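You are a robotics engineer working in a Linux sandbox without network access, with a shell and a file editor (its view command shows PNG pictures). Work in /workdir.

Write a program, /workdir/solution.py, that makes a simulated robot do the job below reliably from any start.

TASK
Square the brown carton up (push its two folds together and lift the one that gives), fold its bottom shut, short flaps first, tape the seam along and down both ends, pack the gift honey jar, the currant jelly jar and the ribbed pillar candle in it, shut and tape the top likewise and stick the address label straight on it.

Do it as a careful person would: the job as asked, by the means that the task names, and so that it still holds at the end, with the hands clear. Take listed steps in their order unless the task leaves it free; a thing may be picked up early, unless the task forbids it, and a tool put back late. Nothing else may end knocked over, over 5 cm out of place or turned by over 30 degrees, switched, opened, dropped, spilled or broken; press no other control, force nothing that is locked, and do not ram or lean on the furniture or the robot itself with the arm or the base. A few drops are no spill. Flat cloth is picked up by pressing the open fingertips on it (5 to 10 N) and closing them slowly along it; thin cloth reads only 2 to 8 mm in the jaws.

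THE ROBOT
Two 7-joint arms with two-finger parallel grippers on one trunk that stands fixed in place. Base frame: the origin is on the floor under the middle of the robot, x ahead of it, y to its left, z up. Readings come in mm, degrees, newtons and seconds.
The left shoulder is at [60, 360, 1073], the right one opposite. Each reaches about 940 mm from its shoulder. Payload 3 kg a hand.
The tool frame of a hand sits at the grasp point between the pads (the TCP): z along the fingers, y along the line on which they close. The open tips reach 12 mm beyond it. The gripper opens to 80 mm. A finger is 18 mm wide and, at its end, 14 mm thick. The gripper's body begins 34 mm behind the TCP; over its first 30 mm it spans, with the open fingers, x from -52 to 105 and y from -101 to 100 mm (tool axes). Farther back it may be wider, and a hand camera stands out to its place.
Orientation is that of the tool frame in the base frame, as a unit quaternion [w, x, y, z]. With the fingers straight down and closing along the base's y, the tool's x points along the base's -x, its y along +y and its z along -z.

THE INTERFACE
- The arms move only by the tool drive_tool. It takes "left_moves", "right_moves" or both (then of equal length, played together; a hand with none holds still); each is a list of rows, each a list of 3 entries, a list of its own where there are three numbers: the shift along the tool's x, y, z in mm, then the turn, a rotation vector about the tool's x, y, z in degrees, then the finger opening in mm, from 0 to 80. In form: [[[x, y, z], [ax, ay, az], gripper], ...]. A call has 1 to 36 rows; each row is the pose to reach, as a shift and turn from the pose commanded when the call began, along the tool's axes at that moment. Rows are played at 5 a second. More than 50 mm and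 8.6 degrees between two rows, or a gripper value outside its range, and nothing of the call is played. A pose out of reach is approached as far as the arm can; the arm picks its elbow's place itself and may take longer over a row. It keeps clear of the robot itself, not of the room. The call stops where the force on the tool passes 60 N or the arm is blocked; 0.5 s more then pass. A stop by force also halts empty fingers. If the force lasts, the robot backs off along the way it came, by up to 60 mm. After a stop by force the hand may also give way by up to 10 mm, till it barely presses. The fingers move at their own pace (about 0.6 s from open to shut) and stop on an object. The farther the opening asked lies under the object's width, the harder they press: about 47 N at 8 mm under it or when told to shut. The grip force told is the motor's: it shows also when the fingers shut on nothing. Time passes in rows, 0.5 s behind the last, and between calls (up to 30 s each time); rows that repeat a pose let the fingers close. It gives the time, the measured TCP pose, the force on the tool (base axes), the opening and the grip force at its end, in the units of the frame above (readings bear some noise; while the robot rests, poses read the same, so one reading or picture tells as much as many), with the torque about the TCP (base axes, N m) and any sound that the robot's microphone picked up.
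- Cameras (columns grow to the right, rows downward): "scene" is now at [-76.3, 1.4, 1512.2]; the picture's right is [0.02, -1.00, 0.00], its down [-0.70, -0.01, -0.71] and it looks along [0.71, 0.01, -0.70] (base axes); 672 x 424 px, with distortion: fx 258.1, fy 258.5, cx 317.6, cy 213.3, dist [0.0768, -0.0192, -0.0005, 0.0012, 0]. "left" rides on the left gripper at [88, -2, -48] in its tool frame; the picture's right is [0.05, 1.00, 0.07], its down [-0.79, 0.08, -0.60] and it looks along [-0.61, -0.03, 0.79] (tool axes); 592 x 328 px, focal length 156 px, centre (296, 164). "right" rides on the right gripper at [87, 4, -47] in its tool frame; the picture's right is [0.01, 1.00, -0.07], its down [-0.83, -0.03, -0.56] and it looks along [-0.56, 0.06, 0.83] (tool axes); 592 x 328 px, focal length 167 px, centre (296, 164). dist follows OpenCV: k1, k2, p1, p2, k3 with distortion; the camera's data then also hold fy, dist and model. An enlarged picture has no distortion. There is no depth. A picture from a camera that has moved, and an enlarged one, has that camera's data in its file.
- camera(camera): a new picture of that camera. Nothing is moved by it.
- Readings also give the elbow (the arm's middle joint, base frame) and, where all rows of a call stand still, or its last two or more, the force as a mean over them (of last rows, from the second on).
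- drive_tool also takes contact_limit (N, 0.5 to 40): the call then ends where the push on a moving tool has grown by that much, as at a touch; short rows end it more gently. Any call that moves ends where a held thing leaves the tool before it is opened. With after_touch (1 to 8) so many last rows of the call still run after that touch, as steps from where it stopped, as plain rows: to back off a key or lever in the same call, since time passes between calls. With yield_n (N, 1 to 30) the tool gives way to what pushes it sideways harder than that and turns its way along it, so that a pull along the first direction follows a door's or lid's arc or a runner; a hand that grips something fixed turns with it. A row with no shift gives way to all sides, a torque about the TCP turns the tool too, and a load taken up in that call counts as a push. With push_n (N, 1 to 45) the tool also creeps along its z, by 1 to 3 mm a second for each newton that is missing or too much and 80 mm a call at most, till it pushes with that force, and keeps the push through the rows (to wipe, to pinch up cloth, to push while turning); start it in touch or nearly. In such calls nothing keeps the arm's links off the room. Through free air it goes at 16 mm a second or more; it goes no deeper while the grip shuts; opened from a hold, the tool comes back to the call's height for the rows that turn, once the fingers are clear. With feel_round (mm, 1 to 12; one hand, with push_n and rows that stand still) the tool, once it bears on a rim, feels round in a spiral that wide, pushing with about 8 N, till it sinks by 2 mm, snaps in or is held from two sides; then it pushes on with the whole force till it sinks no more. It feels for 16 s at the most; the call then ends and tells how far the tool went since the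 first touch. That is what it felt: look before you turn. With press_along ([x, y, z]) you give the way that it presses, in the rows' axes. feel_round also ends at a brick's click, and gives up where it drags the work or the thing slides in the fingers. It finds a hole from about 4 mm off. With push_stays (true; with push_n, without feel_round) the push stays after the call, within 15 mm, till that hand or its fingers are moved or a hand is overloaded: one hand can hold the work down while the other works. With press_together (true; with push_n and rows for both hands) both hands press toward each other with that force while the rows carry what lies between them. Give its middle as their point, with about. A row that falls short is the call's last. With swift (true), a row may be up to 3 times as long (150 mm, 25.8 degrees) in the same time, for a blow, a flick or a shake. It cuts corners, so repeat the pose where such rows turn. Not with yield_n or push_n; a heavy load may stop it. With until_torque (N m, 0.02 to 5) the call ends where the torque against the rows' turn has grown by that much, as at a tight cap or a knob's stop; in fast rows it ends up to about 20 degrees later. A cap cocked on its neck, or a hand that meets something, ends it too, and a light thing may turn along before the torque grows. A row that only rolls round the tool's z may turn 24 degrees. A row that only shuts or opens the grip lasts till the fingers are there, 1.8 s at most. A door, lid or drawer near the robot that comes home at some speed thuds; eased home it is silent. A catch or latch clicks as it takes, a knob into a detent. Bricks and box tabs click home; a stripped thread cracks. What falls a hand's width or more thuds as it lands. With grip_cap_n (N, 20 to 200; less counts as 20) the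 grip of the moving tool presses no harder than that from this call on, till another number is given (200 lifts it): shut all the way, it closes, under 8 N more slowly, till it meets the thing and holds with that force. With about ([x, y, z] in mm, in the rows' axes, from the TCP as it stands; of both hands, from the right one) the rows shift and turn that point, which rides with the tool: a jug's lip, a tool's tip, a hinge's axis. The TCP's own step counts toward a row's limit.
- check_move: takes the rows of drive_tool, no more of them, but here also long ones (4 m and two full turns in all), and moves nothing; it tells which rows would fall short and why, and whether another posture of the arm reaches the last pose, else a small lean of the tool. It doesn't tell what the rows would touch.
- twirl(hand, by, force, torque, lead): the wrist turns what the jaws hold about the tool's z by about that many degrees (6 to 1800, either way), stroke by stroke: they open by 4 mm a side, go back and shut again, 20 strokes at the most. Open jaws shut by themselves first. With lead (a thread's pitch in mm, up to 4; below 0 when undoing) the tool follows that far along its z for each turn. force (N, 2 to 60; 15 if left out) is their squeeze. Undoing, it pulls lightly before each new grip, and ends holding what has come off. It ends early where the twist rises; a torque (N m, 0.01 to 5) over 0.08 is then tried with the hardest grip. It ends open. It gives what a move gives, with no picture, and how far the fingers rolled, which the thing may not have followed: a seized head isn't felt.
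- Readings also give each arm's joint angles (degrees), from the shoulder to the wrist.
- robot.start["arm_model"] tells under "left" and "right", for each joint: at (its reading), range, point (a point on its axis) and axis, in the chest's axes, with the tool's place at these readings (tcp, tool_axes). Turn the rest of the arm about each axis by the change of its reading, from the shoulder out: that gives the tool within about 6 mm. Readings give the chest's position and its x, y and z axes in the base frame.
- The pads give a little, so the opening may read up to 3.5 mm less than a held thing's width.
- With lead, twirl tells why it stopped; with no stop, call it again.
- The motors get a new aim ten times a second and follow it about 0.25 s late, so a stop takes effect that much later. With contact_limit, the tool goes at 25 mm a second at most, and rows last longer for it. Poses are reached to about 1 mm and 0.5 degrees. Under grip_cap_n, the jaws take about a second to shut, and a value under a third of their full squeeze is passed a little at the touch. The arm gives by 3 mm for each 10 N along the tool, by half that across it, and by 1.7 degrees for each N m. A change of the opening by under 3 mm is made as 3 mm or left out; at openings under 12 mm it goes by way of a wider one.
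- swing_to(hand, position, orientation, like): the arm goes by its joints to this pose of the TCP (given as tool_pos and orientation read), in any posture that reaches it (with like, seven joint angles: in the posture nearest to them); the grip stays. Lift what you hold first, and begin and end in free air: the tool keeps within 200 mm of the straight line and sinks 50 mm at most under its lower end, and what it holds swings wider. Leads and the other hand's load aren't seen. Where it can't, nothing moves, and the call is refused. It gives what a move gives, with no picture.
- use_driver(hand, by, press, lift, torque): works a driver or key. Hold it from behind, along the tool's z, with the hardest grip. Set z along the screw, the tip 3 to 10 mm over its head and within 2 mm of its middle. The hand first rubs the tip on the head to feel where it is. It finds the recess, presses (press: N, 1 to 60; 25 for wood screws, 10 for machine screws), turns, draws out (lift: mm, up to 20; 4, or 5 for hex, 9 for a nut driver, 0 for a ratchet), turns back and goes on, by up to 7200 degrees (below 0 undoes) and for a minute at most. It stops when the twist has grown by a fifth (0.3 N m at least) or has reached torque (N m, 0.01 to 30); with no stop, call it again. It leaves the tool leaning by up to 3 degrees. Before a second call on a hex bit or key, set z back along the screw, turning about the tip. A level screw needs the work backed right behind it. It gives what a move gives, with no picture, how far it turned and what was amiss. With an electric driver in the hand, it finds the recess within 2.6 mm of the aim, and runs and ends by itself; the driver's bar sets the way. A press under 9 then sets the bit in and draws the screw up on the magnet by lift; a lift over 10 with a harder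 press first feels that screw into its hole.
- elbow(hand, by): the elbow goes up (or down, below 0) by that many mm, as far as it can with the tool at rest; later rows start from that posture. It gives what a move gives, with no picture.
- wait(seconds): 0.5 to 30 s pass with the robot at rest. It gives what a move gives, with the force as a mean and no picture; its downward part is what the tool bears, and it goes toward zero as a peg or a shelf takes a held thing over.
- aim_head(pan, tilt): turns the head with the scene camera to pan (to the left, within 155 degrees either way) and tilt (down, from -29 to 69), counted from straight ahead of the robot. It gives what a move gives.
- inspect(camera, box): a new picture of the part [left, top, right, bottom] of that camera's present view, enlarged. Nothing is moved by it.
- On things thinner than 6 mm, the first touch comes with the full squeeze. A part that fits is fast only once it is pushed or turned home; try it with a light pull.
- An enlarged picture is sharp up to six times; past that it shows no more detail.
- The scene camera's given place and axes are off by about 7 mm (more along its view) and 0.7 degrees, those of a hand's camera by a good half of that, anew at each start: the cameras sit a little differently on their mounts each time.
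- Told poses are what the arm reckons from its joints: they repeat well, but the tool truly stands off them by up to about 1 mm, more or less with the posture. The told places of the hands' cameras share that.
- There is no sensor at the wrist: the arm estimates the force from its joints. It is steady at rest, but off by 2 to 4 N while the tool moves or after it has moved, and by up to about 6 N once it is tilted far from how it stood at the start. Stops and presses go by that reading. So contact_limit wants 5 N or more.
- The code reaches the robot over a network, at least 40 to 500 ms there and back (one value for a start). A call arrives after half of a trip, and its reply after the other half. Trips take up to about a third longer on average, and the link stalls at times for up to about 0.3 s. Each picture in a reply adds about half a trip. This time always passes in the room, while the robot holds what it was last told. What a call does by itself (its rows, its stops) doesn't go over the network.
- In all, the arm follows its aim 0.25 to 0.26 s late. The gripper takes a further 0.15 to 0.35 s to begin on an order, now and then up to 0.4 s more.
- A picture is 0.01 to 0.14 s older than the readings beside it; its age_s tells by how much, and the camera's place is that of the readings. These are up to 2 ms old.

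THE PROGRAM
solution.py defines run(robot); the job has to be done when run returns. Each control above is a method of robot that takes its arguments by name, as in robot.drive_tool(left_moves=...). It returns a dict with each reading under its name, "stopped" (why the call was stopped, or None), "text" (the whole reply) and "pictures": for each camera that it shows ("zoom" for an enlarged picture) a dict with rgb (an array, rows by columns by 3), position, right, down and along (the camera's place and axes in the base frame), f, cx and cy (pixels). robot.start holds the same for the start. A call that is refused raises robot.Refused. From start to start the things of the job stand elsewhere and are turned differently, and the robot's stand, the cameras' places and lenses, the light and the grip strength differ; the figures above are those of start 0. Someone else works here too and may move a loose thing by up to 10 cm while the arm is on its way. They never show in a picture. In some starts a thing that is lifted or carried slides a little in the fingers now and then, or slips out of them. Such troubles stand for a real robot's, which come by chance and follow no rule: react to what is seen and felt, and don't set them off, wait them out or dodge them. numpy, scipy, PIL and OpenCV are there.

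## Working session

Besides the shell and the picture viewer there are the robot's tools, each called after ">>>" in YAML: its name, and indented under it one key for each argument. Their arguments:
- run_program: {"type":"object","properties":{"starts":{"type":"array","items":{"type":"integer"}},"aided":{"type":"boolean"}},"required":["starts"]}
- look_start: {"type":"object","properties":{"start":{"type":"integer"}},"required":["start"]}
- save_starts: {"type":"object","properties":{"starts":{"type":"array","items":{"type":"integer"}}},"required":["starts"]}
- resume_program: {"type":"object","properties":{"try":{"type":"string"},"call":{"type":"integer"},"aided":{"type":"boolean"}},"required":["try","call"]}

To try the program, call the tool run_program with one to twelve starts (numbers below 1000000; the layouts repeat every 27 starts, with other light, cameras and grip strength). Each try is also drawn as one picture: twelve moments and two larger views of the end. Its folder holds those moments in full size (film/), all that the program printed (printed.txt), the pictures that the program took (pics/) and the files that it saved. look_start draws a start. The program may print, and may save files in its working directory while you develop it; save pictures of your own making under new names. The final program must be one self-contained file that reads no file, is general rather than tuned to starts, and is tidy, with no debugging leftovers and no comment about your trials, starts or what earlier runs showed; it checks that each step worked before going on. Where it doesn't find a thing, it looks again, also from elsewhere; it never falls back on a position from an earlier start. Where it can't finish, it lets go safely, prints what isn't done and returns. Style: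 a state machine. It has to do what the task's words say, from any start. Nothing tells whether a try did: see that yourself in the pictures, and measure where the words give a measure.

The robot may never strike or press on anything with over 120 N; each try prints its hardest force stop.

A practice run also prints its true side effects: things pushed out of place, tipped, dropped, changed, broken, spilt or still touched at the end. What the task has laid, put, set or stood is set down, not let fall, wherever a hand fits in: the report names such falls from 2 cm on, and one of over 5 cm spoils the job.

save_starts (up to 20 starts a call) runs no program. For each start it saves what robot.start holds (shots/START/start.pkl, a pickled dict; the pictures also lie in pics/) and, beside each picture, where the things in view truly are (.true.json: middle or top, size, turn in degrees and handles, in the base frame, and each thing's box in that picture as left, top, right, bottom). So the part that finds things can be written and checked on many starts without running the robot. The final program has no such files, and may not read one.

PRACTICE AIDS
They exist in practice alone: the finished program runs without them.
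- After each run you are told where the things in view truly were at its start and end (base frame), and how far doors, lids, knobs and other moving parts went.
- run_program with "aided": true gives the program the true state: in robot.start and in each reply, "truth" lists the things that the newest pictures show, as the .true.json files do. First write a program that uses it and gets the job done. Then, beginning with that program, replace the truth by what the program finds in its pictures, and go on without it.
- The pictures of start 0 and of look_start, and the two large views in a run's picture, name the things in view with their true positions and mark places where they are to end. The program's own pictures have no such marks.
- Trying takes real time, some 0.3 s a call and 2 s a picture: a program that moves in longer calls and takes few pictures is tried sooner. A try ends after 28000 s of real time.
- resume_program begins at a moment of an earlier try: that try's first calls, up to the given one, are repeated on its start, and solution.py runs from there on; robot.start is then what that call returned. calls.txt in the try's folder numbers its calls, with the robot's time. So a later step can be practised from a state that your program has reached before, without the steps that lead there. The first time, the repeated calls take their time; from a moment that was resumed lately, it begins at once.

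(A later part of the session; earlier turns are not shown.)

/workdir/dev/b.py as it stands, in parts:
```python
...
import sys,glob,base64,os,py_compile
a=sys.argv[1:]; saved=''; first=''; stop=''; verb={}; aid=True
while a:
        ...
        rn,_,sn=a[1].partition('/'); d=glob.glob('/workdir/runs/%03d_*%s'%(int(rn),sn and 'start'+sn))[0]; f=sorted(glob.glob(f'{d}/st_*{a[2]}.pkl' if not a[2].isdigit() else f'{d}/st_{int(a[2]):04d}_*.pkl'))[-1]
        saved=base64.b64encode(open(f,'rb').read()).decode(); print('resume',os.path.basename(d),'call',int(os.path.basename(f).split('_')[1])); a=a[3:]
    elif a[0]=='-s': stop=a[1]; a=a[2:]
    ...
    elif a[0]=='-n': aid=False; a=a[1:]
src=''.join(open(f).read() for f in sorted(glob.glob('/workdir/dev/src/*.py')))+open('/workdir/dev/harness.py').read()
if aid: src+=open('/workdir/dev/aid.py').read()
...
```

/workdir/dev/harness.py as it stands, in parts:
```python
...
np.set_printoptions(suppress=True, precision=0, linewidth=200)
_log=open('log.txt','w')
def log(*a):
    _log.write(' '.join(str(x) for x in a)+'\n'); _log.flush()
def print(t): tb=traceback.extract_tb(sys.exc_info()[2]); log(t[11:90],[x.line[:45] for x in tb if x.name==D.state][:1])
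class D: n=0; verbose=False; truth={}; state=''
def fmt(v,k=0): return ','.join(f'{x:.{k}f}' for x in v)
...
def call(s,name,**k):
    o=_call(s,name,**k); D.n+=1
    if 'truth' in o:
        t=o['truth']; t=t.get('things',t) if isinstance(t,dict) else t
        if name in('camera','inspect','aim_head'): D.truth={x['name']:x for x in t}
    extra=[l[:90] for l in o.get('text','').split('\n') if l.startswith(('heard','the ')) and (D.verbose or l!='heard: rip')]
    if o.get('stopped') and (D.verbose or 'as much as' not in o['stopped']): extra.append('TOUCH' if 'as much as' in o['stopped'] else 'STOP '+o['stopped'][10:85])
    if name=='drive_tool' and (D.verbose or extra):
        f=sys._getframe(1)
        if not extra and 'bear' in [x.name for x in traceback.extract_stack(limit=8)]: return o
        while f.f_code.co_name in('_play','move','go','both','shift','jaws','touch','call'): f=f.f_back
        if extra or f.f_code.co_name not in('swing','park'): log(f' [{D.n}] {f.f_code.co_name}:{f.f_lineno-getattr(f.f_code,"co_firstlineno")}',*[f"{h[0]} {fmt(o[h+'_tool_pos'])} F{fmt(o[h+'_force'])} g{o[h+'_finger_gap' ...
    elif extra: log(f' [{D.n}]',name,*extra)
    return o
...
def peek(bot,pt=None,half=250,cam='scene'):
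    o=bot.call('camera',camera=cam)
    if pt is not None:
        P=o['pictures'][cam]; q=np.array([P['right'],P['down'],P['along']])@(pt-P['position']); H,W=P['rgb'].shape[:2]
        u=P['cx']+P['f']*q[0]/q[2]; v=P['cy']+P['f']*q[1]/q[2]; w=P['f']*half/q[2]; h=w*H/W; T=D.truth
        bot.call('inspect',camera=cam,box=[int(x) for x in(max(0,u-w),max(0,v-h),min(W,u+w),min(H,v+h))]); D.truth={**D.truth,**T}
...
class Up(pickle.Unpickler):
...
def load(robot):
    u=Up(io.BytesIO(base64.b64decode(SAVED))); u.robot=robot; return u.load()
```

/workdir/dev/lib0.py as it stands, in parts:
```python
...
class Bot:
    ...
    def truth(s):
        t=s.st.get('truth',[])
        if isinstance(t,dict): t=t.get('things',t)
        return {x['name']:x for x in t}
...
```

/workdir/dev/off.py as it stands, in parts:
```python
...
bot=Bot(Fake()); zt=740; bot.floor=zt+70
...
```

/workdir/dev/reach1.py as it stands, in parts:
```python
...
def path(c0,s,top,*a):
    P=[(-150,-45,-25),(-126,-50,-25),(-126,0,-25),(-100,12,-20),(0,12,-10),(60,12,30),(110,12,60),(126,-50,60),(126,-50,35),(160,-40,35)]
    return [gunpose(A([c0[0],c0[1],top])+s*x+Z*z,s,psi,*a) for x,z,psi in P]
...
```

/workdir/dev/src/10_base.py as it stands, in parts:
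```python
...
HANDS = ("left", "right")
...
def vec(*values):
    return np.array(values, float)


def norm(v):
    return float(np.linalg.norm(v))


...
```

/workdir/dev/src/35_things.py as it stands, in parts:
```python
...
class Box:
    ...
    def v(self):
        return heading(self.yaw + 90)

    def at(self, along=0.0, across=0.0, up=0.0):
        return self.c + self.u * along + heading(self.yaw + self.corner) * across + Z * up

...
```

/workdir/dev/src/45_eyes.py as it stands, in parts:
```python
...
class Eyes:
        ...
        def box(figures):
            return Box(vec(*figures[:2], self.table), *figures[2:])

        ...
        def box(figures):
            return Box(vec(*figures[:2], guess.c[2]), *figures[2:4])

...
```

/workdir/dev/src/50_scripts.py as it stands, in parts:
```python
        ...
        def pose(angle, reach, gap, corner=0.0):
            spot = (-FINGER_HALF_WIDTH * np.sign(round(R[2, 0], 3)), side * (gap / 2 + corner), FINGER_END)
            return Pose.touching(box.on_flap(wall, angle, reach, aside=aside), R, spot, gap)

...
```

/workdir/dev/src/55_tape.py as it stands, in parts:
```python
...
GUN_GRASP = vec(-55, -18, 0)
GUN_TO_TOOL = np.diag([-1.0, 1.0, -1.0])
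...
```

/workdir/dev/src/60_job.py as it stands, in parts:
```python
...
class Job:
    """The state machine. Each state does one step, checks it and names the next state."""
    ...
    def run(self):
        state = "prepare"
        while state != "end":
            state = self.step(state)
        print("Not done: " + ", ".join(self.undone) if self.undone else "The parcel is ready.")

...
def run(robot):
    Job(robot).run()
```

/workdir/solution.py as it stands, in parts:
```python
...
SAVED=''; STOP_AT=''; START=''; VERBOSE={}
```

View /tmp/m.png

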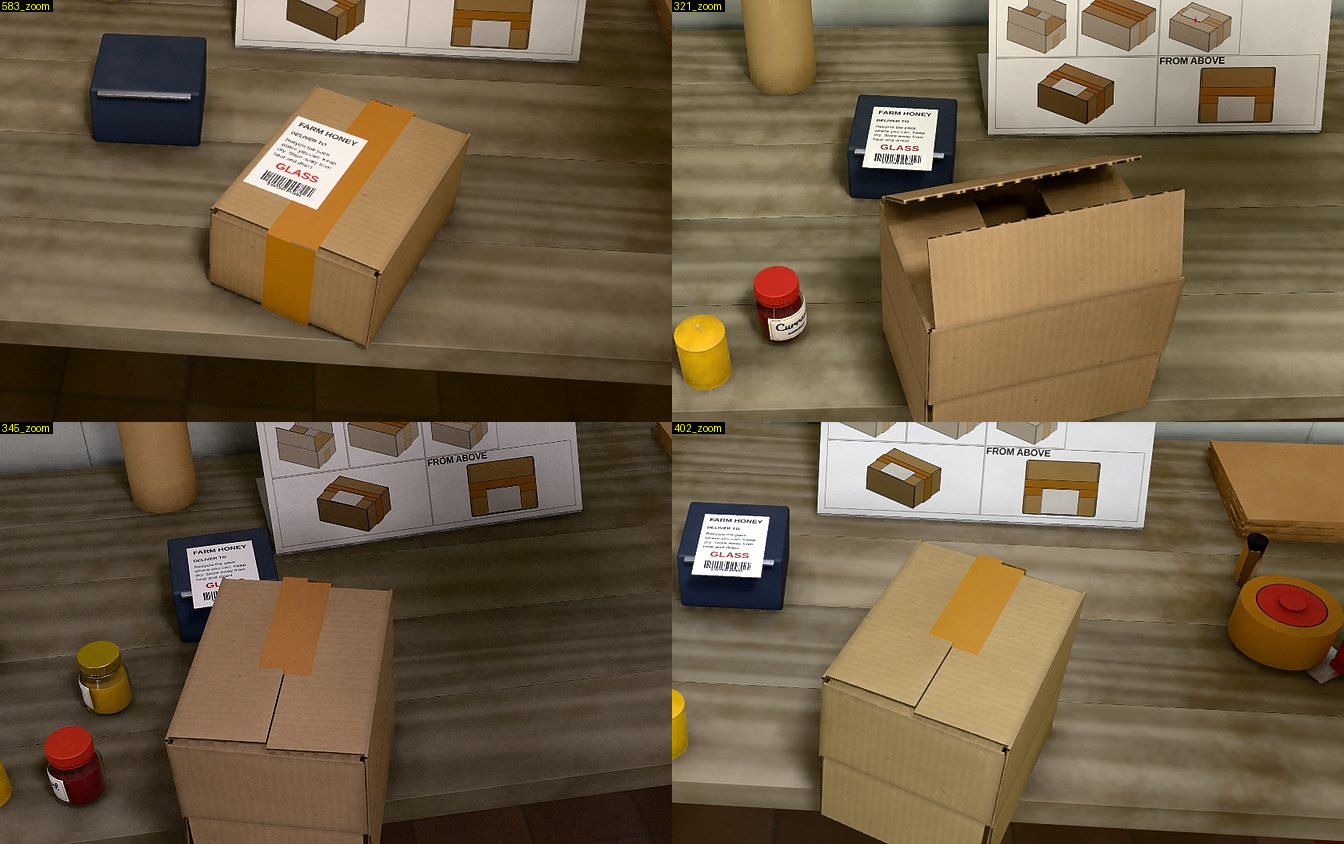

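```bash
cd /workdir/runs/074_start6; ls | grep -v pkl; sed -n '200,204p' calls.txt | cut -c1-300; grep -v '^=\|upri\|lyin' log.txt | head -5; head -c 600 printed.txt; cd /workdir/dev; for s in 0 3 6 8 13 17; do python - <<E
import pickle,glob
f=glob.glob('/workdir/shots/$s/start.pkl')
d=pickle.load(open(f[0],'rb')); print($s,[l for l in d['text'].split('\n') if 'grip' in l.lower() or 'N ' in l][:3], [k for k in d if k not in('pictures',)][-6:] if $s==0 else '')
E
done
```

```text
calls.txt
film
film.png
log.txt
pics
printed.txt
solution.py
200 438.8 s drive_tool
201 440.2 s drive_tool
202 441.8 s drive_tool
203 443.4 s drive_tool
204 445.2 s drive_tool
   cal scene 8 8 0.0,-0.2,-0.5,4.0,2.3,-8.4
   cal left 2 2 0.0,-0.1,0.3,-10.8,-0.6,0.3
   cal right 2 2 -0.1,0.1,-0.1,2.9,3.3,-1.1
 [223] descend:2 r 426,-60,1053 F-2,-1,10 g25 heard: rip, rip
 [224] find_wall:3 r 474,-86,1052 F-1,0,8 g25 heard: rip, rip, rip
0 [] ['right_joint angles', 'right_elbow', 'chest position', 'chest axes', 'head pan, tilt', 'arm_model']
3 [] 
6 [] 
8 [] 
13 [] 
17 [] 
```

```bash
cd /workdir/dev; cat rp.py; ls ../runs/074_start8/see*upri* | xargs -n1 basename | tr '\n' ' '; cat > pv.py <<'E'
#!/usr/bin/env python3
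"""pv.py [-c cols] [-w w] globs-of-see-pickles -> /tmp/m.png (last view of each)"""
import sys,glob,pickle,cv2,os,subprocess
a=sys.argv[1:]; o=[]
while a[0][0]=='-': o+=a[:2]; a=a[2:]
fs=[]
for g in a:
    for f in sorted(glob.glob('/workdir/runs/'+g+'*.pkl')):
        d=pickle.load(open(f,'rb')); v=(d['views'] or [x[1] for x in d['args'] if isinstance(x,tuple) and x[0]=='V'])[-1]
        n='/tmp/'+f.split('/')[-2].replace('_start','s')+'_'+os.path.basename(f)[4:13]+'.png'; cv2.imwrite(n,cv2.imdecode(v['rgb'],1)[...,::-1]); fs.append(n)
subprocess.run(['python','/workdir/dev/mont.py',*o,*fs],stdout=subprocess.DEVNULL)
E
python pv.py '074_start8/see_024?_up' '074_start8/see_026?_up' '074_start8/see_048?_up' '074_start3/see_022?_up'
```

```text
"""replay of recorded finder calls"""
from sv import *
def mkview(P):
    v=View(dict(P,rgb=cv2.imdecode(P['rgb'],1)),np.zeros(6)); v.axes=P['axes']; v.eye=P['eye']; return v
def unplain(x):
    if isinstance(x,tuple) and len(x) and isinstance(x[0],str): return mkview(x[1]) if x[0]=='V' else Box(*x[1:]) if x[0]=='B' else next(g for g in GOODS if g.name==x[1])
    return x
class Rec:
    def __init__(s,f):
        s.f=f; d=pickle.load(open(f,'rb')); s.name=d['name']; s.args=[unplain(x) for x in d['args']]; s.views=[mkview(v) for v in d['views']]; s.T=d['truth']; s.balls=d['balls']
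        s.e=e=Eyes.__new__(Eyes); e.table=d['table']; e.arm_balls=lambda:s.balls; s.view=next((x for x in s.args if isinstance(x,View)),None) or s.views[0]; s.tag=f.split('runs/')[1].replace('_start','/').replace('see_','')[:-4]
    def __call__(s,*a):
        it=iter(s.views+s.views[-1:]*50); s.e.look=lambda *a,**k:next(it)
        try: return getattr(s.e,s.name)(*(a or s.args))
        except Trouble: return None
def recs(pat): return [Rec(f) for f in sorted(glob.glob('/workdir/runs/'+pat+'*.pkl'))]
see_0119_upright_carton_.pkl see_0137_upright_carton_.pkl see_0158_upright_carton_.pkl see_0180_upright_carton_.pkl see_0241_upright_carton_.pkl see_0261_upright_carton_.pkl see_0285_upright_carton_.pkl see_0323_upright_carton_.pkl see_0342_upright_carton_.pkl see_0380_upright_carton_.pkl see_0405_upright_carton_.pkl see_0427_upright_carton_.pkl see_0489_upright_carton_.pkl 
```

View /tmp/m.png

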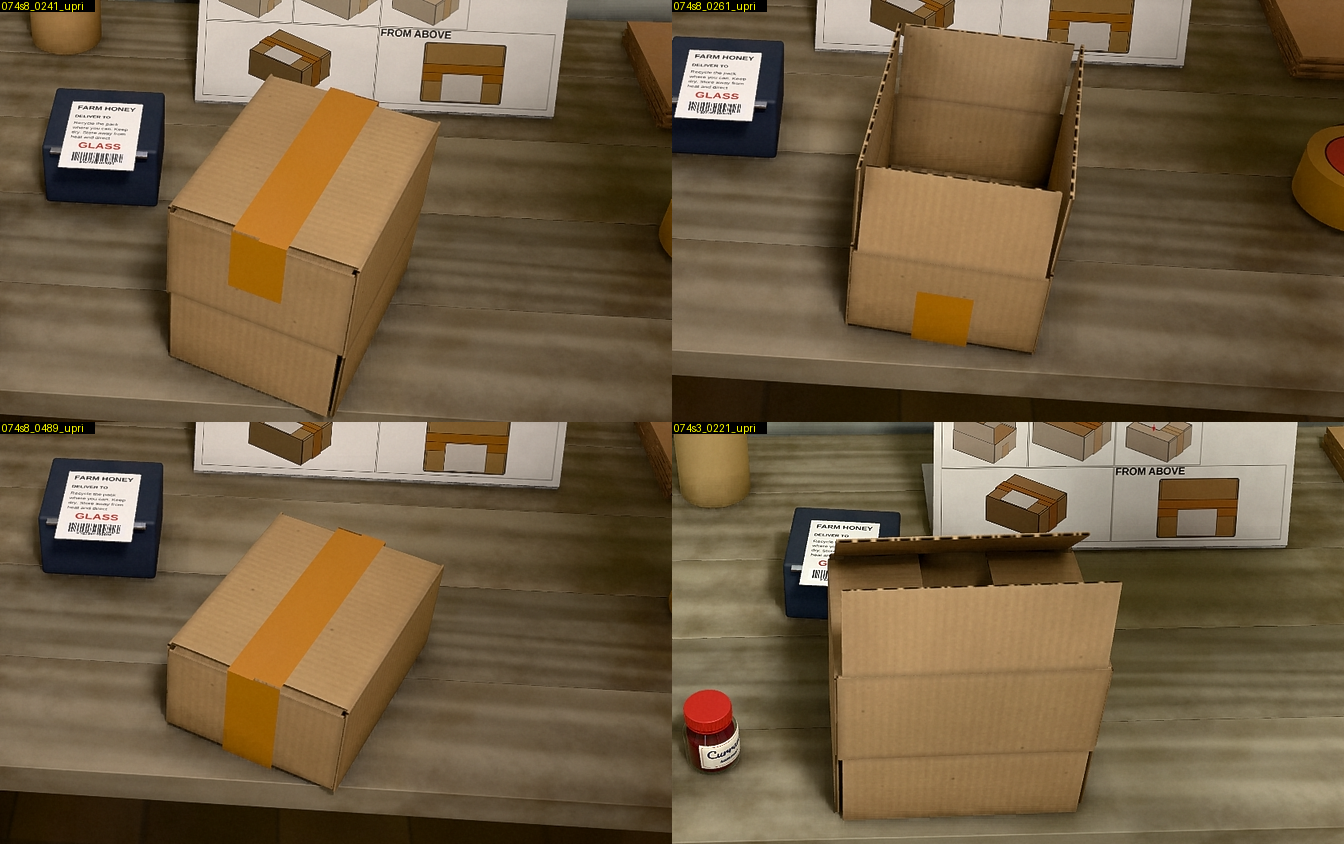

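```bash
cd /workdir/dev; python - <<'E'
s=open('b.py').read()
s=s.replace("saved=''; first","saved=[]; first").replace("saved=base64.b64encode(open(f,'rb').read()).decode();","saved.append(base64.b64encode(open(f,'rb').read()).decode());")
open('b.py','w').write(s)
s=open('harness.py').read()
s=s.replace("""    u=Up(io.BytesIO(base64.b64decode(SAVED))); u.robot=robot; return u.load()
""","""    all=[]
    for b in SAVED:
        u=Up(io.BytesIO(base64.b64decode(b))); u.robot=robot; all.append(u.load())
    return min(all,key=lambda j:abs(j[0].bot.now['clock']-robot.start['clock'])+sum(norm(vec(*j[0].bot.now[k])-robot.start[k]) for k in('left_tool_pos','right_tool_pos','chest position')))
""")
s=s.replace("""    if 'truth' in o:
        t=o['truth']""","""    st=[x for x in traceback.extract_stack() if x.name not in('_play','move','go','both','shift','call','step','run','<module>','look','g')]
    _tr.write(f"{D.n} {o.get('clock',0):.0f}s {name[:4]} "+'>'.join(x.name for x in st if x.filename==st[-1].filename)[-32:]+' '+''.join(re.findall(r'\\["([a-z ]+)"\\]',' '.join(x.line or '' for x in st[-3:]))[-1:])+' |'+' |'.join(f" {h[0]}{'*' if h+'_moves' in k or k.get('hand')==h else ''} {fmt(o[h+'_tool_pos'])} F{fmt(o[h+'_force'])} T{fmt(o[h+'_torque'],1)} g{o[h+'_finger_gap']:.1f}/{o[h+'_grasp_force']:.0f}" for h in HANDS if h+'_force' in o).replace('-0,','0,').replace('-0 ','0 ').replace('-0.0','0').replace('0.0','0')+' | '+' '.join(l[:90] for l in o.get('text','').split('\\n') if l.startswith(('heard','the ')))+(' TOUCH' if 'as much' in (o.get('stopped') or '') else ' STOP' if o.get('stopped') else '')+'\\n'); _tr.flush()
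    if 'truth' in o:
        t=o['truth']""")
s=s.replace("_log=open('log.txt','w')","_log=open('log.txt','w'); _tr=open('trace.txt','w'); import re")
open('harness.py','w').write(s)
E
cat > tr.sh <<'E'
#!/bin/bash
# tr.sh RUN[/START] from to [l|r]
d=$(ls -d /workdir/runs/$(printf %03d ${1%/*})_*$([[ $1 == */* ]] && echo start${1#*/}) | head -1)
awk -F'|' -v a=$2 -v b=$3 -v h=$4 '{split($1,w," "); if(w[1]>=a&&w[1]<=b&&w[3]!="insp"&&w[3]!="swin"){sub(/ [0-9]+s driv/,"",$1); print $1 (h=="r"?"":$2) (h=="l"?"":$3) $4}}' $d/trace.txt | sed 's/[a-z_]*>\([a-z_]*\) /\1 /' | tr -s ' '
E
chmod +x tr.sh; cat > x.py <<'E'
TRIES=1
E
python b.py -r 74/6 196 -r 74/3 175 -r 74/0 123 -r 74/13 97 -s turn_over
```

```text
resume 074_start6 call 196
resume 074_start3 call 175
resume 074_start0 call 123
resume 074_start13 call 97
ok
```

>>> resume_program:
  try: "074_start6"
  call: 196
  aided: true

```text
start 6: the program ran to its end; ended at 513 s after 38 calls; force stops 0; side effects: none; picture: runs/075_start6/film.png
truly, at the start (base frame, mm): brown carton middle [717.0, -391.0, 748.0], turned -71.0 degrees; gift honey jar middle [776.0, 47.0, 782.0], turned 165.0 degrees; brown carton inside top [677.0, -405.0, 830.0], turned -71.0 degrees; currant jelly jar middle [683.0, 3.0, 782.0], turned 177.0 degrees; ribbed pillar candle middle [695.0, -139.0, 777.0], turned 160.0 degrees; address label middle [871.0, -102.0, 822.0], turned -94.0 degrees; brown carton left bottom flap middle [626.0, -390.0, 755.0], turned to 0.0 degrees (shut 90.0, open 0.0); brown carton front bottom flap middle [633.0, -420.0, 748.0], turned to 0.0 degrees (shut 90.0, open 0.0); brown carton back bottom flap middle [685.0, -571.0, 758.0], turned to 0.0 degrees (shut 90.0, open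 0.0); brown carton left wall middle [707.0, -363.0, 755.0], turned to 2.0 degrees (shut 90.0, open 0.0); label feeder middle [897.0, -104.0, 784.0], turned -94.0 degrees; brown carton back wall middle [769.0, -542.0, 758.0], turned to 178.0 degrees (shut 90.0, open 0.0); parcel string ball middle [876.0, 200.0, 777.0], turned -80.0 degrees; brown carton left top flap middle [787.0, -335.0, 755.0], turned to 0.0 degrees (shut 90.0, open 0.0); brown carton front top flap middle [801.0, -362.0, 748.0], turned to 0.0 degrees (shut 90.0, open 0.0); brown carton back top flap middle [853.0, -513.0, 758.0], turned to 0.0 degrees (shut 90.0, open 0.0)
truly, at the end (base frame, mm): brown carton middle [551.0, -218.0, 876.0], turned -23.0 degrees; gift honey jar middle [776.0, 47.0, 782.0], turned 165.0 degrees; brown carton inside top [584.0, -142.0, 917.0], turned -23.0 degrees; currant jelly jar middle [653.0, 84.0, 782.0], turned 177.0 degrees; ribbed pillar candle middle [676.0, 177.0, 777.0], turned 160.0 degrees; address label middle [871.0, -102.0, 822.0], turned -94.0 degrees
truly, parts that move: brown carton left bottom flap turns from 90 (shut) to 0 (open) degrees: 0 at the start, -0.2 to 112.7 on the way, 90 at the end; brown carton front bottom flap turns from 90 (shut) to 0 (open) degrees: 0 at the start, -135.1 to 90.3 on the way, 90.3 at the end; brown carton back bottom flap turns from 90 (shut) to 0 (open) degrees: 0 at the start, -3 to 90.3 on the way, 90.3 at the end; brown carton left wall turns from 90 (shut) to 0 (open) degrees: 2 at the start, 2 to 135 on the way, 87.6 at the end; brown carton back wall turns from 90 (shut) to 0 (open) degrees: 178 at the start, 45 to 178 on the way, 92.4 at the end; brown carton left top flap turns from 90 (shut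) to 0 (open) degrees: 0 at the start, 0 to 0 on the way, 0 at the end; brown carton front top flap turns from 90 (shut) to 0 (open) degrees: 0 at the start, -0.6 to 5.1 on the way, 1.6 at the end; brown carton back top flap turns from 90 (shut) to 0 (open) degrees: 0 at the start, -9 to 2.6 on the way, -8.4 at the end
```

>>> resume_program:
  try: "074_start3"
  call: 175
  aided: true

```text
start 3: the program ran to its end; ended at 442 s after 50 calls; force stops 0; side effects: none; picture: runs/076_start3/film.png
truly, at the start (base frame, mm): brown carton middle [680.0, -236.0, 741.0], turned -79.0 degrees; gift honey jar middle [690.0, -37.0, 774.0], turned 170.0 degrees; brown carton inside top [639.0, -245.0, 823.0], turned -79.0 degrees; currant jelly jar middle [639.0, 101.0, 774.0], turned -45.0 degrees; ribbed pillar candle middle [598.0, 13.0, 769.0], turned 45.0 degrees; address label middle [861.0, -31.0, 815.0], turned -98.0 degrees; brown carton left bottom flap middle [591.0, -224.0, 748.0], turned to 0.0 degrees (shut 90.0, open 0.0); brown carton front bottom flap middle [593.0, -254.0, 741.0], turned to 0.0 degrees (shut 90.0, open 0.0); brown carton back bottom flap middle [625.0, -411.0, 751.0], turned to 0.0 degrees (shut 90.0, open 0.0); brown carton left wall middle [674.0, -207.0, 748.0], turned to 2.0 degrees (shut 90.0, open 0.0); brown carton back wall middle [712.0, -393.0, 751.0], turned to 178.0 degrees (shut 90.0, open 0.0)
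truly, at the end (base frame, mm): brown carton middle [560.0, -127.0, 868.0], turned -90.0 degrees; gift honey jar middle [591.0, 267.0, 775.0], turned 170.0 degrees; brown carton inside top [642.0, -127.0, 911.0], turned -90.0 degrees; currant jelly jar middle [639.0, 101.0, 774.0], turned -45.0 degrees; ribbed pillar candle middle [586.0, 172.0, 769.0], turned 45.0 degrees; address label middle [861.0, -31.0, 815.0], turned -98.0 degrees
truly, parts that move: brown carton left bottom flap turns from 90 (shut) to 0 (open) degrees: 0 at the start, 0 to 114.5 on the way, 86.7 at the end; brown carton front bottom flap turns from 90 (shut) to 0 (open) degrees: 0 at the start, -133.8 to 90.3 on the way, -7.8 at the end; brown carton back bottom flap turns from 90 (shut) to 0 (open) degrees: 0 at the start, -2.7 to 90.3 on the way, 45.2 at the end; brown carton left wall turns from 90 (shut) to 0 (open) degrees: 2 at the start, 2 to 135 on the way, 90 at the end; brown carton back wall turns from 90 (shut) to 0 (open) degrees: 178 at the start, 45 to 178 on the way, 90 at the end; brown carton back top flap turns from 90 (shut) to 0 (open) degrees: 0 at the start, -0.4 to 12.3 on the way, 1.5 at the end; brown carton front top flap turns from 90 (shut) to 0 (open) degrees: 0 at the start, -8.6 to 4.5 on the way, -0.9 at the end; brown carton left top flap turns from 90 (shut) to 0 (open) degrees: 0 at the start, 0 to 0 on the way, 0 at the end
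```

```bash
cd /workdir/dev; ./tr.sh 75 196 226 r; ./tr.sh 76 175 186
```

```text
197 tape>climb>touch r* 809,-259,1068 F3,-2,-3 T-1.1,-0.5,0.3 g21.8/38 TOUCH
198 tape>climb>bear r 809,-260,1068 F2,-2,-3 T-1.1,-0.6,0.1 g21.8/38 
199 tape>climb>bear r 809,-260,1068 F2,-2,-3 T-1.1,-0.6,0.1 g21.8/38 
200 tape>climb>bear r 809,-260,1068 F2,-2,-3 T-1.1,-0.6,0.1 g21.8/38 
201 tape>press r* 801,-255,1072 F7,-4,-3 T-1.2,-1.4,0 g22.6/38 
202 tape>press r* 801,-256,1094 F6,-5,-3 T-1.2,-1.2,0.1 g22.6/38 heard: rip
203 tape>press r* 801,-256,1116 F5,-4,-5 T-1.3,-1.3,-0.1 g22.6/38 heard: rip
204 climb r* 800,-254,1131 F2,-3,-2 T-0.9,-0.7,0.1 g22.6/38 heard: rip
205 tape>press r* 797,-253,1132 F6,-2,1 T-1.0,-1.1,0.2 g22.6/38 
206 tape>press r* 797,-253,1130 F6,-4,3 T-1.1,-1.2,0.2 g22.6/38 
207 tape>press r* 797,-253,1130 F5,-4,5 T-1.1,-1.1,0.2 g22.6/38 
208 tape>press r* 796,-253,1130 F5,-4,6 T-1.2,-1.1,0.3 g22.6/38 
209 tape>press r* 779,-244,1131 F9,-5,7 T-1.4,-1.6,0.5 g23.8/38 
210 tape>press r* 760,-235,1132 F8,-5,8 T-1.5,-1.8,0.3 g25.4/38 
211 tape change r 759,-233,1127 F0,-1,-3 T-0.7,0,0.3 g22.2/38 
212 tape change r 759,-232,1127 F-1,0,-2 T-0.7,0.1,0.2 g22.2/38 
213 bear r 759,-232,1127 F-1,0,-3 T-0.7,0.1,0.2 g22.2/38 
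214 bear r 758,-233,1128 F-1,-1,-3 T-0.7,0.1,0.2 g22.2/38 
215 bear r 758,-233,1128 F-1,0,-2 T-0.7,0.1,0.2 g22.2/38 
216 tape>press r* 758,-233,1128 F-1,0,-2 T-0.7,0.1,0.2 g22.2/38 
217 tape>press r* 718,-211,1128 F1,-2,-4 T-0.5,0,0.5 g22.2/38 
218 tape>press r* 678,-192,1129 F6,-5,-1 T-1.2,-1.2,0.3 g22.2/38 heard: rip
219 tape>press r* 632,-171,1126 F12,-8,0 T-1.4,-1.3,0 g24.6/38 heard: rip
220 tape>press r* 571,-136,1117 F1,-2,5 T-1.1,-1.0,0.3 g24.6/38 heard: rip
221 tape>press r* 515,-108,1098 F0,-1,5 T-0.8,-0.7,0.1 g24.6/38 heard: rip
222 tape>press r* 466,-83,1076 F0,-1,2 T-0.7,-0.3,0.3 g24.6/38 heard: rip
223 descend r* 426,-60,1052 F0,-1,9 T-1.4,-1.5,0.3 g24.6/37 heard: rip, rip
224 tape>descend>touch r* 474,-86,1051 F-2,0,9 T-1.5,-1.6,0.3 g24.6/38 heard: rip, rip, rip
225 put_back r* 680,-766,857 F-1,0,-4 T0.1,0.1,0 g21.8/38 heard: rip, snap
226 put_back r* 678,-765,788 F0,-1,-3 T0,0.4,0 g21.8/38 
176 tape>climb>touch l 584,-110,934 F-1,4,7 T-0.3,-0.1,-0.1 g36.1/0 r* 786,-207,1062 F1,2,-8 T-0.1,-0.4,-0.6 g22.5/22 TOUCH
177 tape>climb>bear l* 584,-110,932 F-2,5,14 T-0.2,0.1,-0.1 g36.0/0 r 786,-206,1063 F1,1,-8 T-0.1,-0.7,-0.7 g22.5/22 
178 tape>climb>bear l* 584,-110,931 F-4,6,21 T-0.2,0.1,-0.1 g36.0/0 r 786,-206,1063 F1,1,-8 T-0.1,-0.7,-0.7 g22.5/22 
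179 tape>climb>bear l* 584,-110,931 F-5,7,25 T-0.1,0.2,-0.1 g36.0/0 r 786,-206,1063 F1,1,-8 T-0.1,-0.7,-0.7 g22.5/22 
180 tape>press l 584,-111,931 F-5,6,25 T-0.1,0.2,0 g36.0/0 r* 776,-201,1066 F2,3,-9 T0,-0.8,-0.8 g24.1/22 
181 tape>press l 584,-111,931 F-5,6,25 T-0.1,0.1,0 g36.0/0 r* 774,-201,1088 F2,3,-9 T0.1,-0.8,-0.8 g24.4/22 
182 tape>press l 584,-111,931 F-5,6,25 T-0.1,0.1,-0.1 g36.0/0 r* 773,-200,1110 F0,3,-8 T-0.2,-0.6,-0.9 g24.5/22 
183 climb l 584,-111,931 F-5,6,24 T-0.1,0.1,-0.1 g36.0/0 r* 770,-198,1127 F-3,5,-8 T0.2,-0.1,-0.8 g22.0/22 
184 tape>press l 584,-111,931 F-5,6,25 T-0.1,0.1,-0.1 g36.0/0 r* 768,-197,1126 F-3,5,-6 T0.3,-0.2,-0.6 g22.0/22 
185 tape>press l 584,-111,931 F-4,6,24 T-0.1,0.1,-0.1 g36.0/0 r* 768,-198,1126 F-3,5,-1 T0.4,-0.1,-0.5 g22.0/22 
186 tape>press l 584,-111,931 F-4,6,24 T-0.1,0.1,-0.1 g36.0/0 r* 767,-198,1126 F-2,4,0 T0.3,-0.1,-0.6 g22.0/22 
```

```bash
cd /workdir/dev; cat > st.py <<'E'
import glob,io,pickle,sys,types,os
from off import m
class Up(pickle.Unpickler):
    def persistent_load(s,k): return None if k=='robot' else getattr(m,k)
def states(pat): return [(f.split('runs/')[1][:-4].replace('_start','/'),Up(open(f,'rb')).load()[0]) for f in sorted(glob.glob('/workdir/runs/'+pat+'.pkl'))]
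E
cat off.py; python - <<'E'
from st import *
for n,j in states('07[04]*/st_*_tape')+states('069*/st_*_tape')+states('074*/st_*stick_label'): print(n,[(j.bot.now[h+'_grasp_force'],j.bot.now[h+'_finger_gap']) for h in('left','right')],j.bot.now['right_force'],j.bot.now['right_torque'])
E
./tr.sh 76 187 225 r | cut -c1-100 | awk 'NR%3==1'; grep -rho "grip [0-9.]*\|/[0-9]* *$" ../runs/0[0-6]*/log.txt | sort | uniq -c | sort -rn | head -5
```

```text
"""offline: the program's own planner on a fake robot"""
import glob,pickle,sys,time,itertools,warnings
exec(''.join(open(f).read() for f in sorted(glob.glob('/workdir/dev/src/*.py'))))
np.set_printoptions(suppress=True,precision=0,linewidth=200)
class Fake:
    Refused=KeyError
    def __init__(s,n=9): s.start=pickle.load(open(f'/workdir/shots/{n}/start.pkl','rb'))
bot=Bot(Fake()); zt=740; bot.floor=zt+70
SIDES=list(itertools.product((1,-1),repeat=2))
def each(scripts,**k): return [int(bot.plan([lanes(s)],**k).margin) if bot.plan([lanes(s)],**k).margin>-1e9 else -999 for s in scripts]
def m(s,**k): return int(max(-99,bot.plan([lanes(s)],**k).margin))
def why(s,**k):
    p=bot.plan([lanes(s)],**k); names=['aloft']+[f'{n}{i}' for n,part in s.items() for i in range(len(part))]; B={}; out=[f'{p.margin:.0f}']
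    for h in p.paths:
        A=bot.arms[h]; tr,mg=A.follow(p.postures[h][None],p.paths[h],bot.floor); q=tr[0]; B[h]=A.balls(q)
        sp=np.minimum(q-A.low,A.high-q); sp[:,3]=np.minimum(sp[:,3],q[:,3]-28); i,j=np.unravel_index(sp.argmin(),sp.shape)
        tk=clearance(B[h][:,LIMB],TRUNK_BALLS)/2
        out.append(f'{h} {mg[0]:.0f} (j{j+1} {sp.min():.0f} @{names[i]}; trunk {tk.min():.0f} @{names[tk.argmin()]})')
    if len(B)==2:
        L,R=B['left'],B['right']; d=np.linalg.norm(L[:,:,None,:3]-R[:,None,:,:3],axis=-1)-L[:,:,None,3]-R[:,None,:,3]; hh=d[:,11:,11:].min(); d[:,11:,11:]=999
        i,a,b=np.unravel_index(d.argmin(),d.shape); out.append(f'apart {d.min():.0f} @{names[i]} {BN[a]}/{BN[b]} hh {hh:.0f}')
    return ' | '.join(out)
BN='elb elb f310 f235 f180 plate plate wside wrist top l7 flange knob end- body body end+ cam bracket fingers'.split()
187 tape>press r* 768,-198,1125 F-2,4,0 T0.5,-0.1,-0.7 g22.0/22 
190 tape change r 749,-189,1117 F-2,3,-10 T0.1,-0.2,-0.6 g22.0/22 
193 tape>press r* 707,-170,1114 F2,1,-9 T0.1,-0.7,-0.7 g23.9/22 
196 tape>press r* 557,-100,1100 F4,1,-4 T-0.3,-1.1,-0.4 g33.0/22 
199 descend r* 410,-30,1029 F1,4,2 T-0.2,-1.6,-0.5 g37.9/22 
202 tape>descend>bear r 419,-34,1028 F2,6,1 T-0.1,-1.3,-0.5 g37.4/22 
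205 tape>press r* 427,-35,1025 F-6,7,5 T-0.4,-1.6,-0.4 g38.5/22 
208 cut r* 445,-43,998 F-11,7,11 T-0.5,-2.8,-0.4 g51.9/22 
211 cut r* 475,-58,1022 F-26,11,20 T-0.1,-2.6,-0.7 g56.0/22 
214 tape back r* 690,-671,883 F-1,0,-3 T0,0.2,0.1 g22.0/22 the left forearm leant on something, up t
217 tape>jaws r* 687,-671,772 F-1,1,0 T0,0,0.1 g40/0 
223 back_off r* 400,-450,1300 F-3,0,0 T0,-0.3,0 g40/0 Traceback (most recent call last):
  File "<stdin>", line 2, in <module>
  File "/workdir/dev/st.py", line 5, in states
    def states(pat): return [(f.split('runs/')[1][:-4].replace('_start','/'),Up(open(f,'rb')).load()[0]) for f in sorted(glob.glob('/workdir/runs/'+pat+'.pkl'))]
                                                                             ~~~~~~~~~~~~~~~~~~~~~^^
  File "/workdir/dev/st.py", line 4, in persistent_load
    def persistent_load(s,k): return None if k=='robot' else getattr(m,k)
                                                             ~~~~~~~^^^^^
AttributeError: 'function' object has no attribute 'Job'
```

```bash
cd /workdir/dev; sed -i 's/^from off import m/import off as m/' st.py; python - <<'E'
from st import *
for n,j in states('07[04]*/st_*_tape')+states('069*/st_*_tape')+states('074*/st_*stick_label')+states('06[01]*/st_*_tape'): print(n,[(j.bot.now[h+'_grasp_force'],j.bot.now[h+'_finger_gap']) for h in('left','right')],j.bot.now['right_force'],j.bot.now['right_torque'])
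E
```

```text
070/0/st_0180_tape [(0.2, 35.8), (46.9, 22.0)] [1.9, -2.0, -7.1] [0.55, -0.83, 0.21]
070/13/st_0213_tape [(0.0, 35.4), (58.0, 22.0)] [-0.2, 1.6, -3.2] [-0.17, -0.22, 0.06]
074/17/st_0247_tape [(1.1, 36.6), (25.4, 22.0)] [2.4, -0.3, -6.6] [0.51, -0.31, 0.25]
074/3/st_0175_tape [(0.1, 36.3), (22.5, 22.0)] [-2.8, 3.1, -7.3] [-0.1, -0.01, -0.7]
074/6/st_0196_tape [(0.1, 35.5), (37.8, 21.8)] [0.3, -0.5, -4.2] [-0.55, -0.03, 0.3]
074/8/st_0193_tape [(1.1, 35.6), (33.8, 22.1)] [0.1, 0.5, -7.2] [0.56, -0.44, -0.67]
074/8/st_0440_tape [(0.0, 36.3), (34.2, 22.1)] [-0.3, -0.1, -6.6] [0.5, -0.33, -0.44]
074/8/st_0496_stick_label [(25.7, 0.3), (0.1, 39.9)] [1.0, -1.0, 1.0] [0.06, -0.14, -0.05]
```

```bash
cd /workdir/dev; ls ../runs/076_start3/film ../runs/074_start17/film | tr '\n' ' '; grep -n '^20[0-3] \|^24[5-9] ' ../runs/074_start17/calls.txt | tr '\n' ' '; ls ../runs/074_start3/see_01[67]*gun* 
```

```text
../runs/074_start17/film: 00_0s.png 01_39s.png 02_63s.png 03_100s.png 04_143s.png 05_179s.png 06_253s.png 07_320s.png 08_447s.png 09_615s.png 10_683s.png 11_754s.png  ../runs/076_start3/film: 00_0s.png 01_25s.png 02_47s.png 03_72s.png 04_97s.png 05_128s.png 06_153s.png 07_192s.png 08_242s.png 09_302s.png 10_375s.png 11_442s.png 200:200 398.7 s drive_tool 201:201 401.1 s drive_tool 202:202 403.3 s drive_tool 203:203 411.1 s drive_tool 245:245 512.4 s drive_tool 246:246 513.8 s drive_tool 247:247 515.0 s drive_tool 248:248 518.6 s drive_tool 249:249 520.0 s drive_tool ../runs/074_start3/see_0163_gun_.pkl
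../runs/074_start3/see_0164_gun_.pkl
../runs/074_start3/see_0168_gun_.pkl
```

```bash
cd /workdir/dev; python - <<'E'
from PIL import Image
import glob
fs=sorted(glob.glob('/workdir/runs/076_start3/film/*.png')); print([(f[-14:],Image.open(f).size) for f in fs][:3])
E
python pv.py '074_start3/see_0164_gun' '074_start3/see_016[6-9]_gun'
```

```text
[('film/00_0s.png', (640, 400)), ('ilm/01_25s.png', (640, 400)), ('ilm/02_47s.png', (640, 400))]
```

View /tmp/m.png

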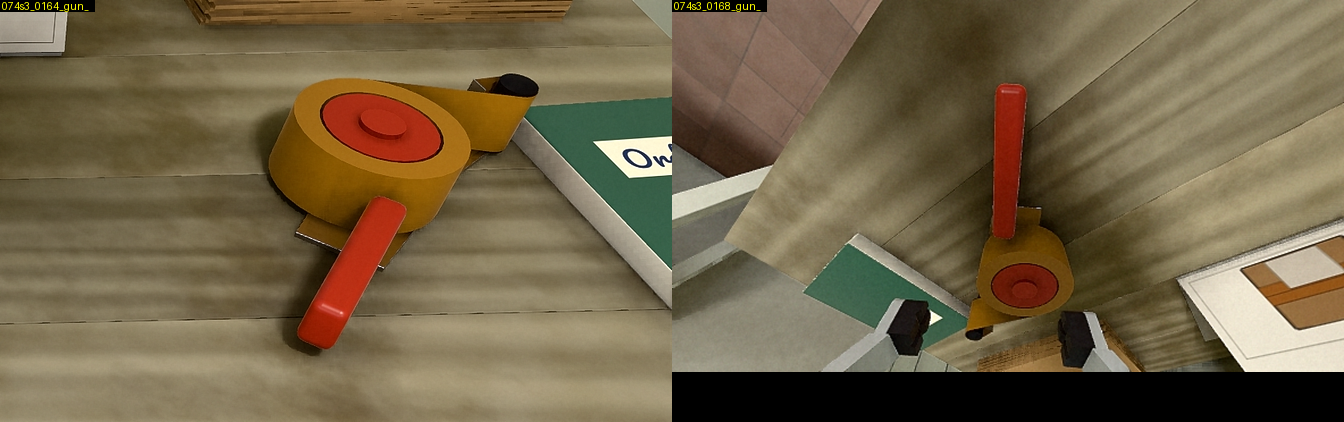

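```bash
cd /workdir/dev
cat > x.py <<'E'
TRIES=1
def exp(self):
    bot=self.bot; box=self.box
    bot.call('camera',camera='right'); log(D.truth.get('red tape gun')); bot.call('camera',camera='left'); log(D.truth.get('red tape gun')); peek(bot,box.at(100,0,130),200); log(D.truth.get('red tape gun'))
    p=bot.pose('right'); log(p.p+p.R@GUN_TO_TOOL@(-GUN_GRASP),p.R*100)
    return 'end'
Job.exp=exp
E
python b.py -r 74/3 175 -f exp
```

```text
resume 074_start3 call 175
ok
```

>>> resume_program:
  try: "074_start3"
  call: 175
  aided: true

```text
start 3: the program ran to its end; ended at 349 s after 6 calls; force stops 0; side effects: parcel back bottom is still touched; parcel front bottom is still touched; parcel gun is still touched; picture: runs/077_start3/film.png
truly, at the start (base frame, mm): brown carton middle [680.0, -236.0, 741.0], turned -79.0 degrees; gift honey jar middle [690.0, -37.0, 774.0], turned 170.0 degrees; brown carton inside top [639.0, -245.0, 823.0], turned -79.0 degrees; currant jelly jar middle [639.0, 101.0, 774.0], turned -45.0 degrees; ribbed pillar candle middle [598.0, 13.0, 769.0], turned 45.0 degrees; address label middle [861.0, -31.0, 815.0], turned -98.0 degrees; brown carton left bottom flap middle [591.0, -224.0, 748.0], turned to 0.0 degrees (shut 90.0, open 0.0); brown carton front bottom flap middle [593.0, -254.0, 741.0], turned to 0.0 degrees (shut 90.0, open 0.0); brown carton back bottom flap middle [625.0, -411.0, 751.0], turned to 0.0 degrees (shut 90.0, open 0.0); brown carton left wall middle [674.0, -207.0, 748.0], turned to 2.0 degrees (shut 90.0, open 0.0); brown carton back wall middle [712.0, -393.0, 751.0], turned to 178.0 degrees (shut 90.0, open 0.0)
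truly, at the end (base frame, mm): brown carton middle [632.0, -223.0, 868.0], turned -26.0 degrees; gift honey jar middle [591.0, 267.0, 775.0], turned 170.0 degrees; brown carton inside top [667.0, -150.0, 911.0], turned -26.0 degrees; currant jelly jar middle [639.0, 101.0, 774.0], turned -45.0 degrees; ribbed pillar candle middle [586.0, 172.0, 769.0], turned 45.0 degrees; address label middle [861.0, -31.0, 815.0], turned -98.0 degrees; brown carton left bottom flap middle [605.0, -121.0, 913.0], turned to 90.0 degrees (shut 90.0, open 0.0); brown carton left wall middle [569.0, -102.0, 868.0], turned to 88.0 degrees (shut 90.0, open 0.0); red tape gun middle [855.0, -210.0, 1011.0], turned 53.0 degrees; brown carton front bottom flap middle [649.0, -187.0, 916.0], turned to 90.3 degrees (shut 90.0, open 0.0); brown carton back bottom flap middle [690.0, -115.0, 916.0], turned to 90.3 degrees (shut 90.0, open 0.0); brown carton back wall middle [708.0, -79.0, 868.0], turned to 92.0 degrees (shut 90.0, open 0.0); brown carton left top flap middle [569.0, -102.0, 783.0], turned to 0.0 degrees (shut 90.0, open 0.0); brown carton front top flap middle [633.0, -221.0, 780.0], turned to 3.5 degrees (shut 90.0, open 0.0); brown carton back top flap middle [707.0, -80.0, 780.0], turned to 2.1 degrees (shut 90.0, open 0.0); brown carton right wall middle [770.0, -200.0, 868.0], turned to 88.0 degrees (shut 90.0, open 0.0)
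truly, parts that move: brown carton left bottom flap turns from 90 (shut) to 0 (open) degrees: 0 at the start, 0 to 90 on the way, 90 at the end; brown carton front bottom flap turns from 90 (shut) to 0 (open) degrees: 0 at the start, 0 to 90.3 on the way, 90.3 at the end; brown carton back bottom flap turns from 90 (shut) to 0 (open) degrees: 0 at the start, 0 to 90.3 on the way, 90.3 at the end; brown carton left wall turns from 90 (shut) to 0 (open) degrees: 2 at the start, 2 to 88 on the way, 88 at the end; brown carton back wall turns from 90 (shut) to 0 (open) degrees: 178 at the start, 92 to 178 on the way, 92 at the end; brown carton left top flap turns from 90 (shut) to 0 (open) degrees: 0 at the start, 0 to 0 on the way, 0 at the end; brown carton front top flap turns from 90 (shut) to 0 (open) degrees: 3.5 at the start, 3.5 to 3.5 on the way, 3.5 at the end; brown carton right wall turns from 90 (shut) to 0 (open) degrees: 88 at the start, 88 to 88 on the way, 88 at the end
```

```bash
cd /workdir/dev; cat ../runs/077*/log.txt; python mont.py $(ls ../runs/077*/pics/*.png | tail -6 | sed -n '1p;2p;4p')
```

```text
=exp@175
{'name': 'red tape gun', 'centre': [855.0, -210.0, 1011.0], 'size': [307.0, 125.0, 58.0], 'yaw': 53.0, 'tilt': 116, 'foot_top_z': [855.0, 1168.0], 'handles': [[815.0, -236.0, 1093.0]]}
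{'name': 'red tape gun', 'centre': [855.0, -210.0, 1011.0], 'size': [307.0, 125.0, 58.0], 'yaw': 53.0, 'tilt': 116, 'foot_top_z': [855.0, 1168.0], 'handles': [[815.0, -236.0, 1093.0]]}
{'name': 'red tape gun', 'centre': [855.0, -210.0, 1011.0], 'size': [307.0, 125.0, 58.0], 'yaw': 53.0, 'tilt': 116, 'foot_top_z': [855.0, 1168.0], 'handles': [[815.0, -236.0, 1093.0]]}
[ 845. -235. 1009.] [[ -9.  90.  43.]
 [  5. -43.  90.]
 [100.  10.  -0.]]
== end @179 t=348
    end backB=90 backT=2 frontB=90 frontT=4 leftB=90 leftW=88 ('632,-223,868', -26.0, 90) ('667,-150,911', -26.0)
/workdir/runs/077_start3 (1344, 794) ['215_right.png', '216_left.png', '218_zoom.png']
```

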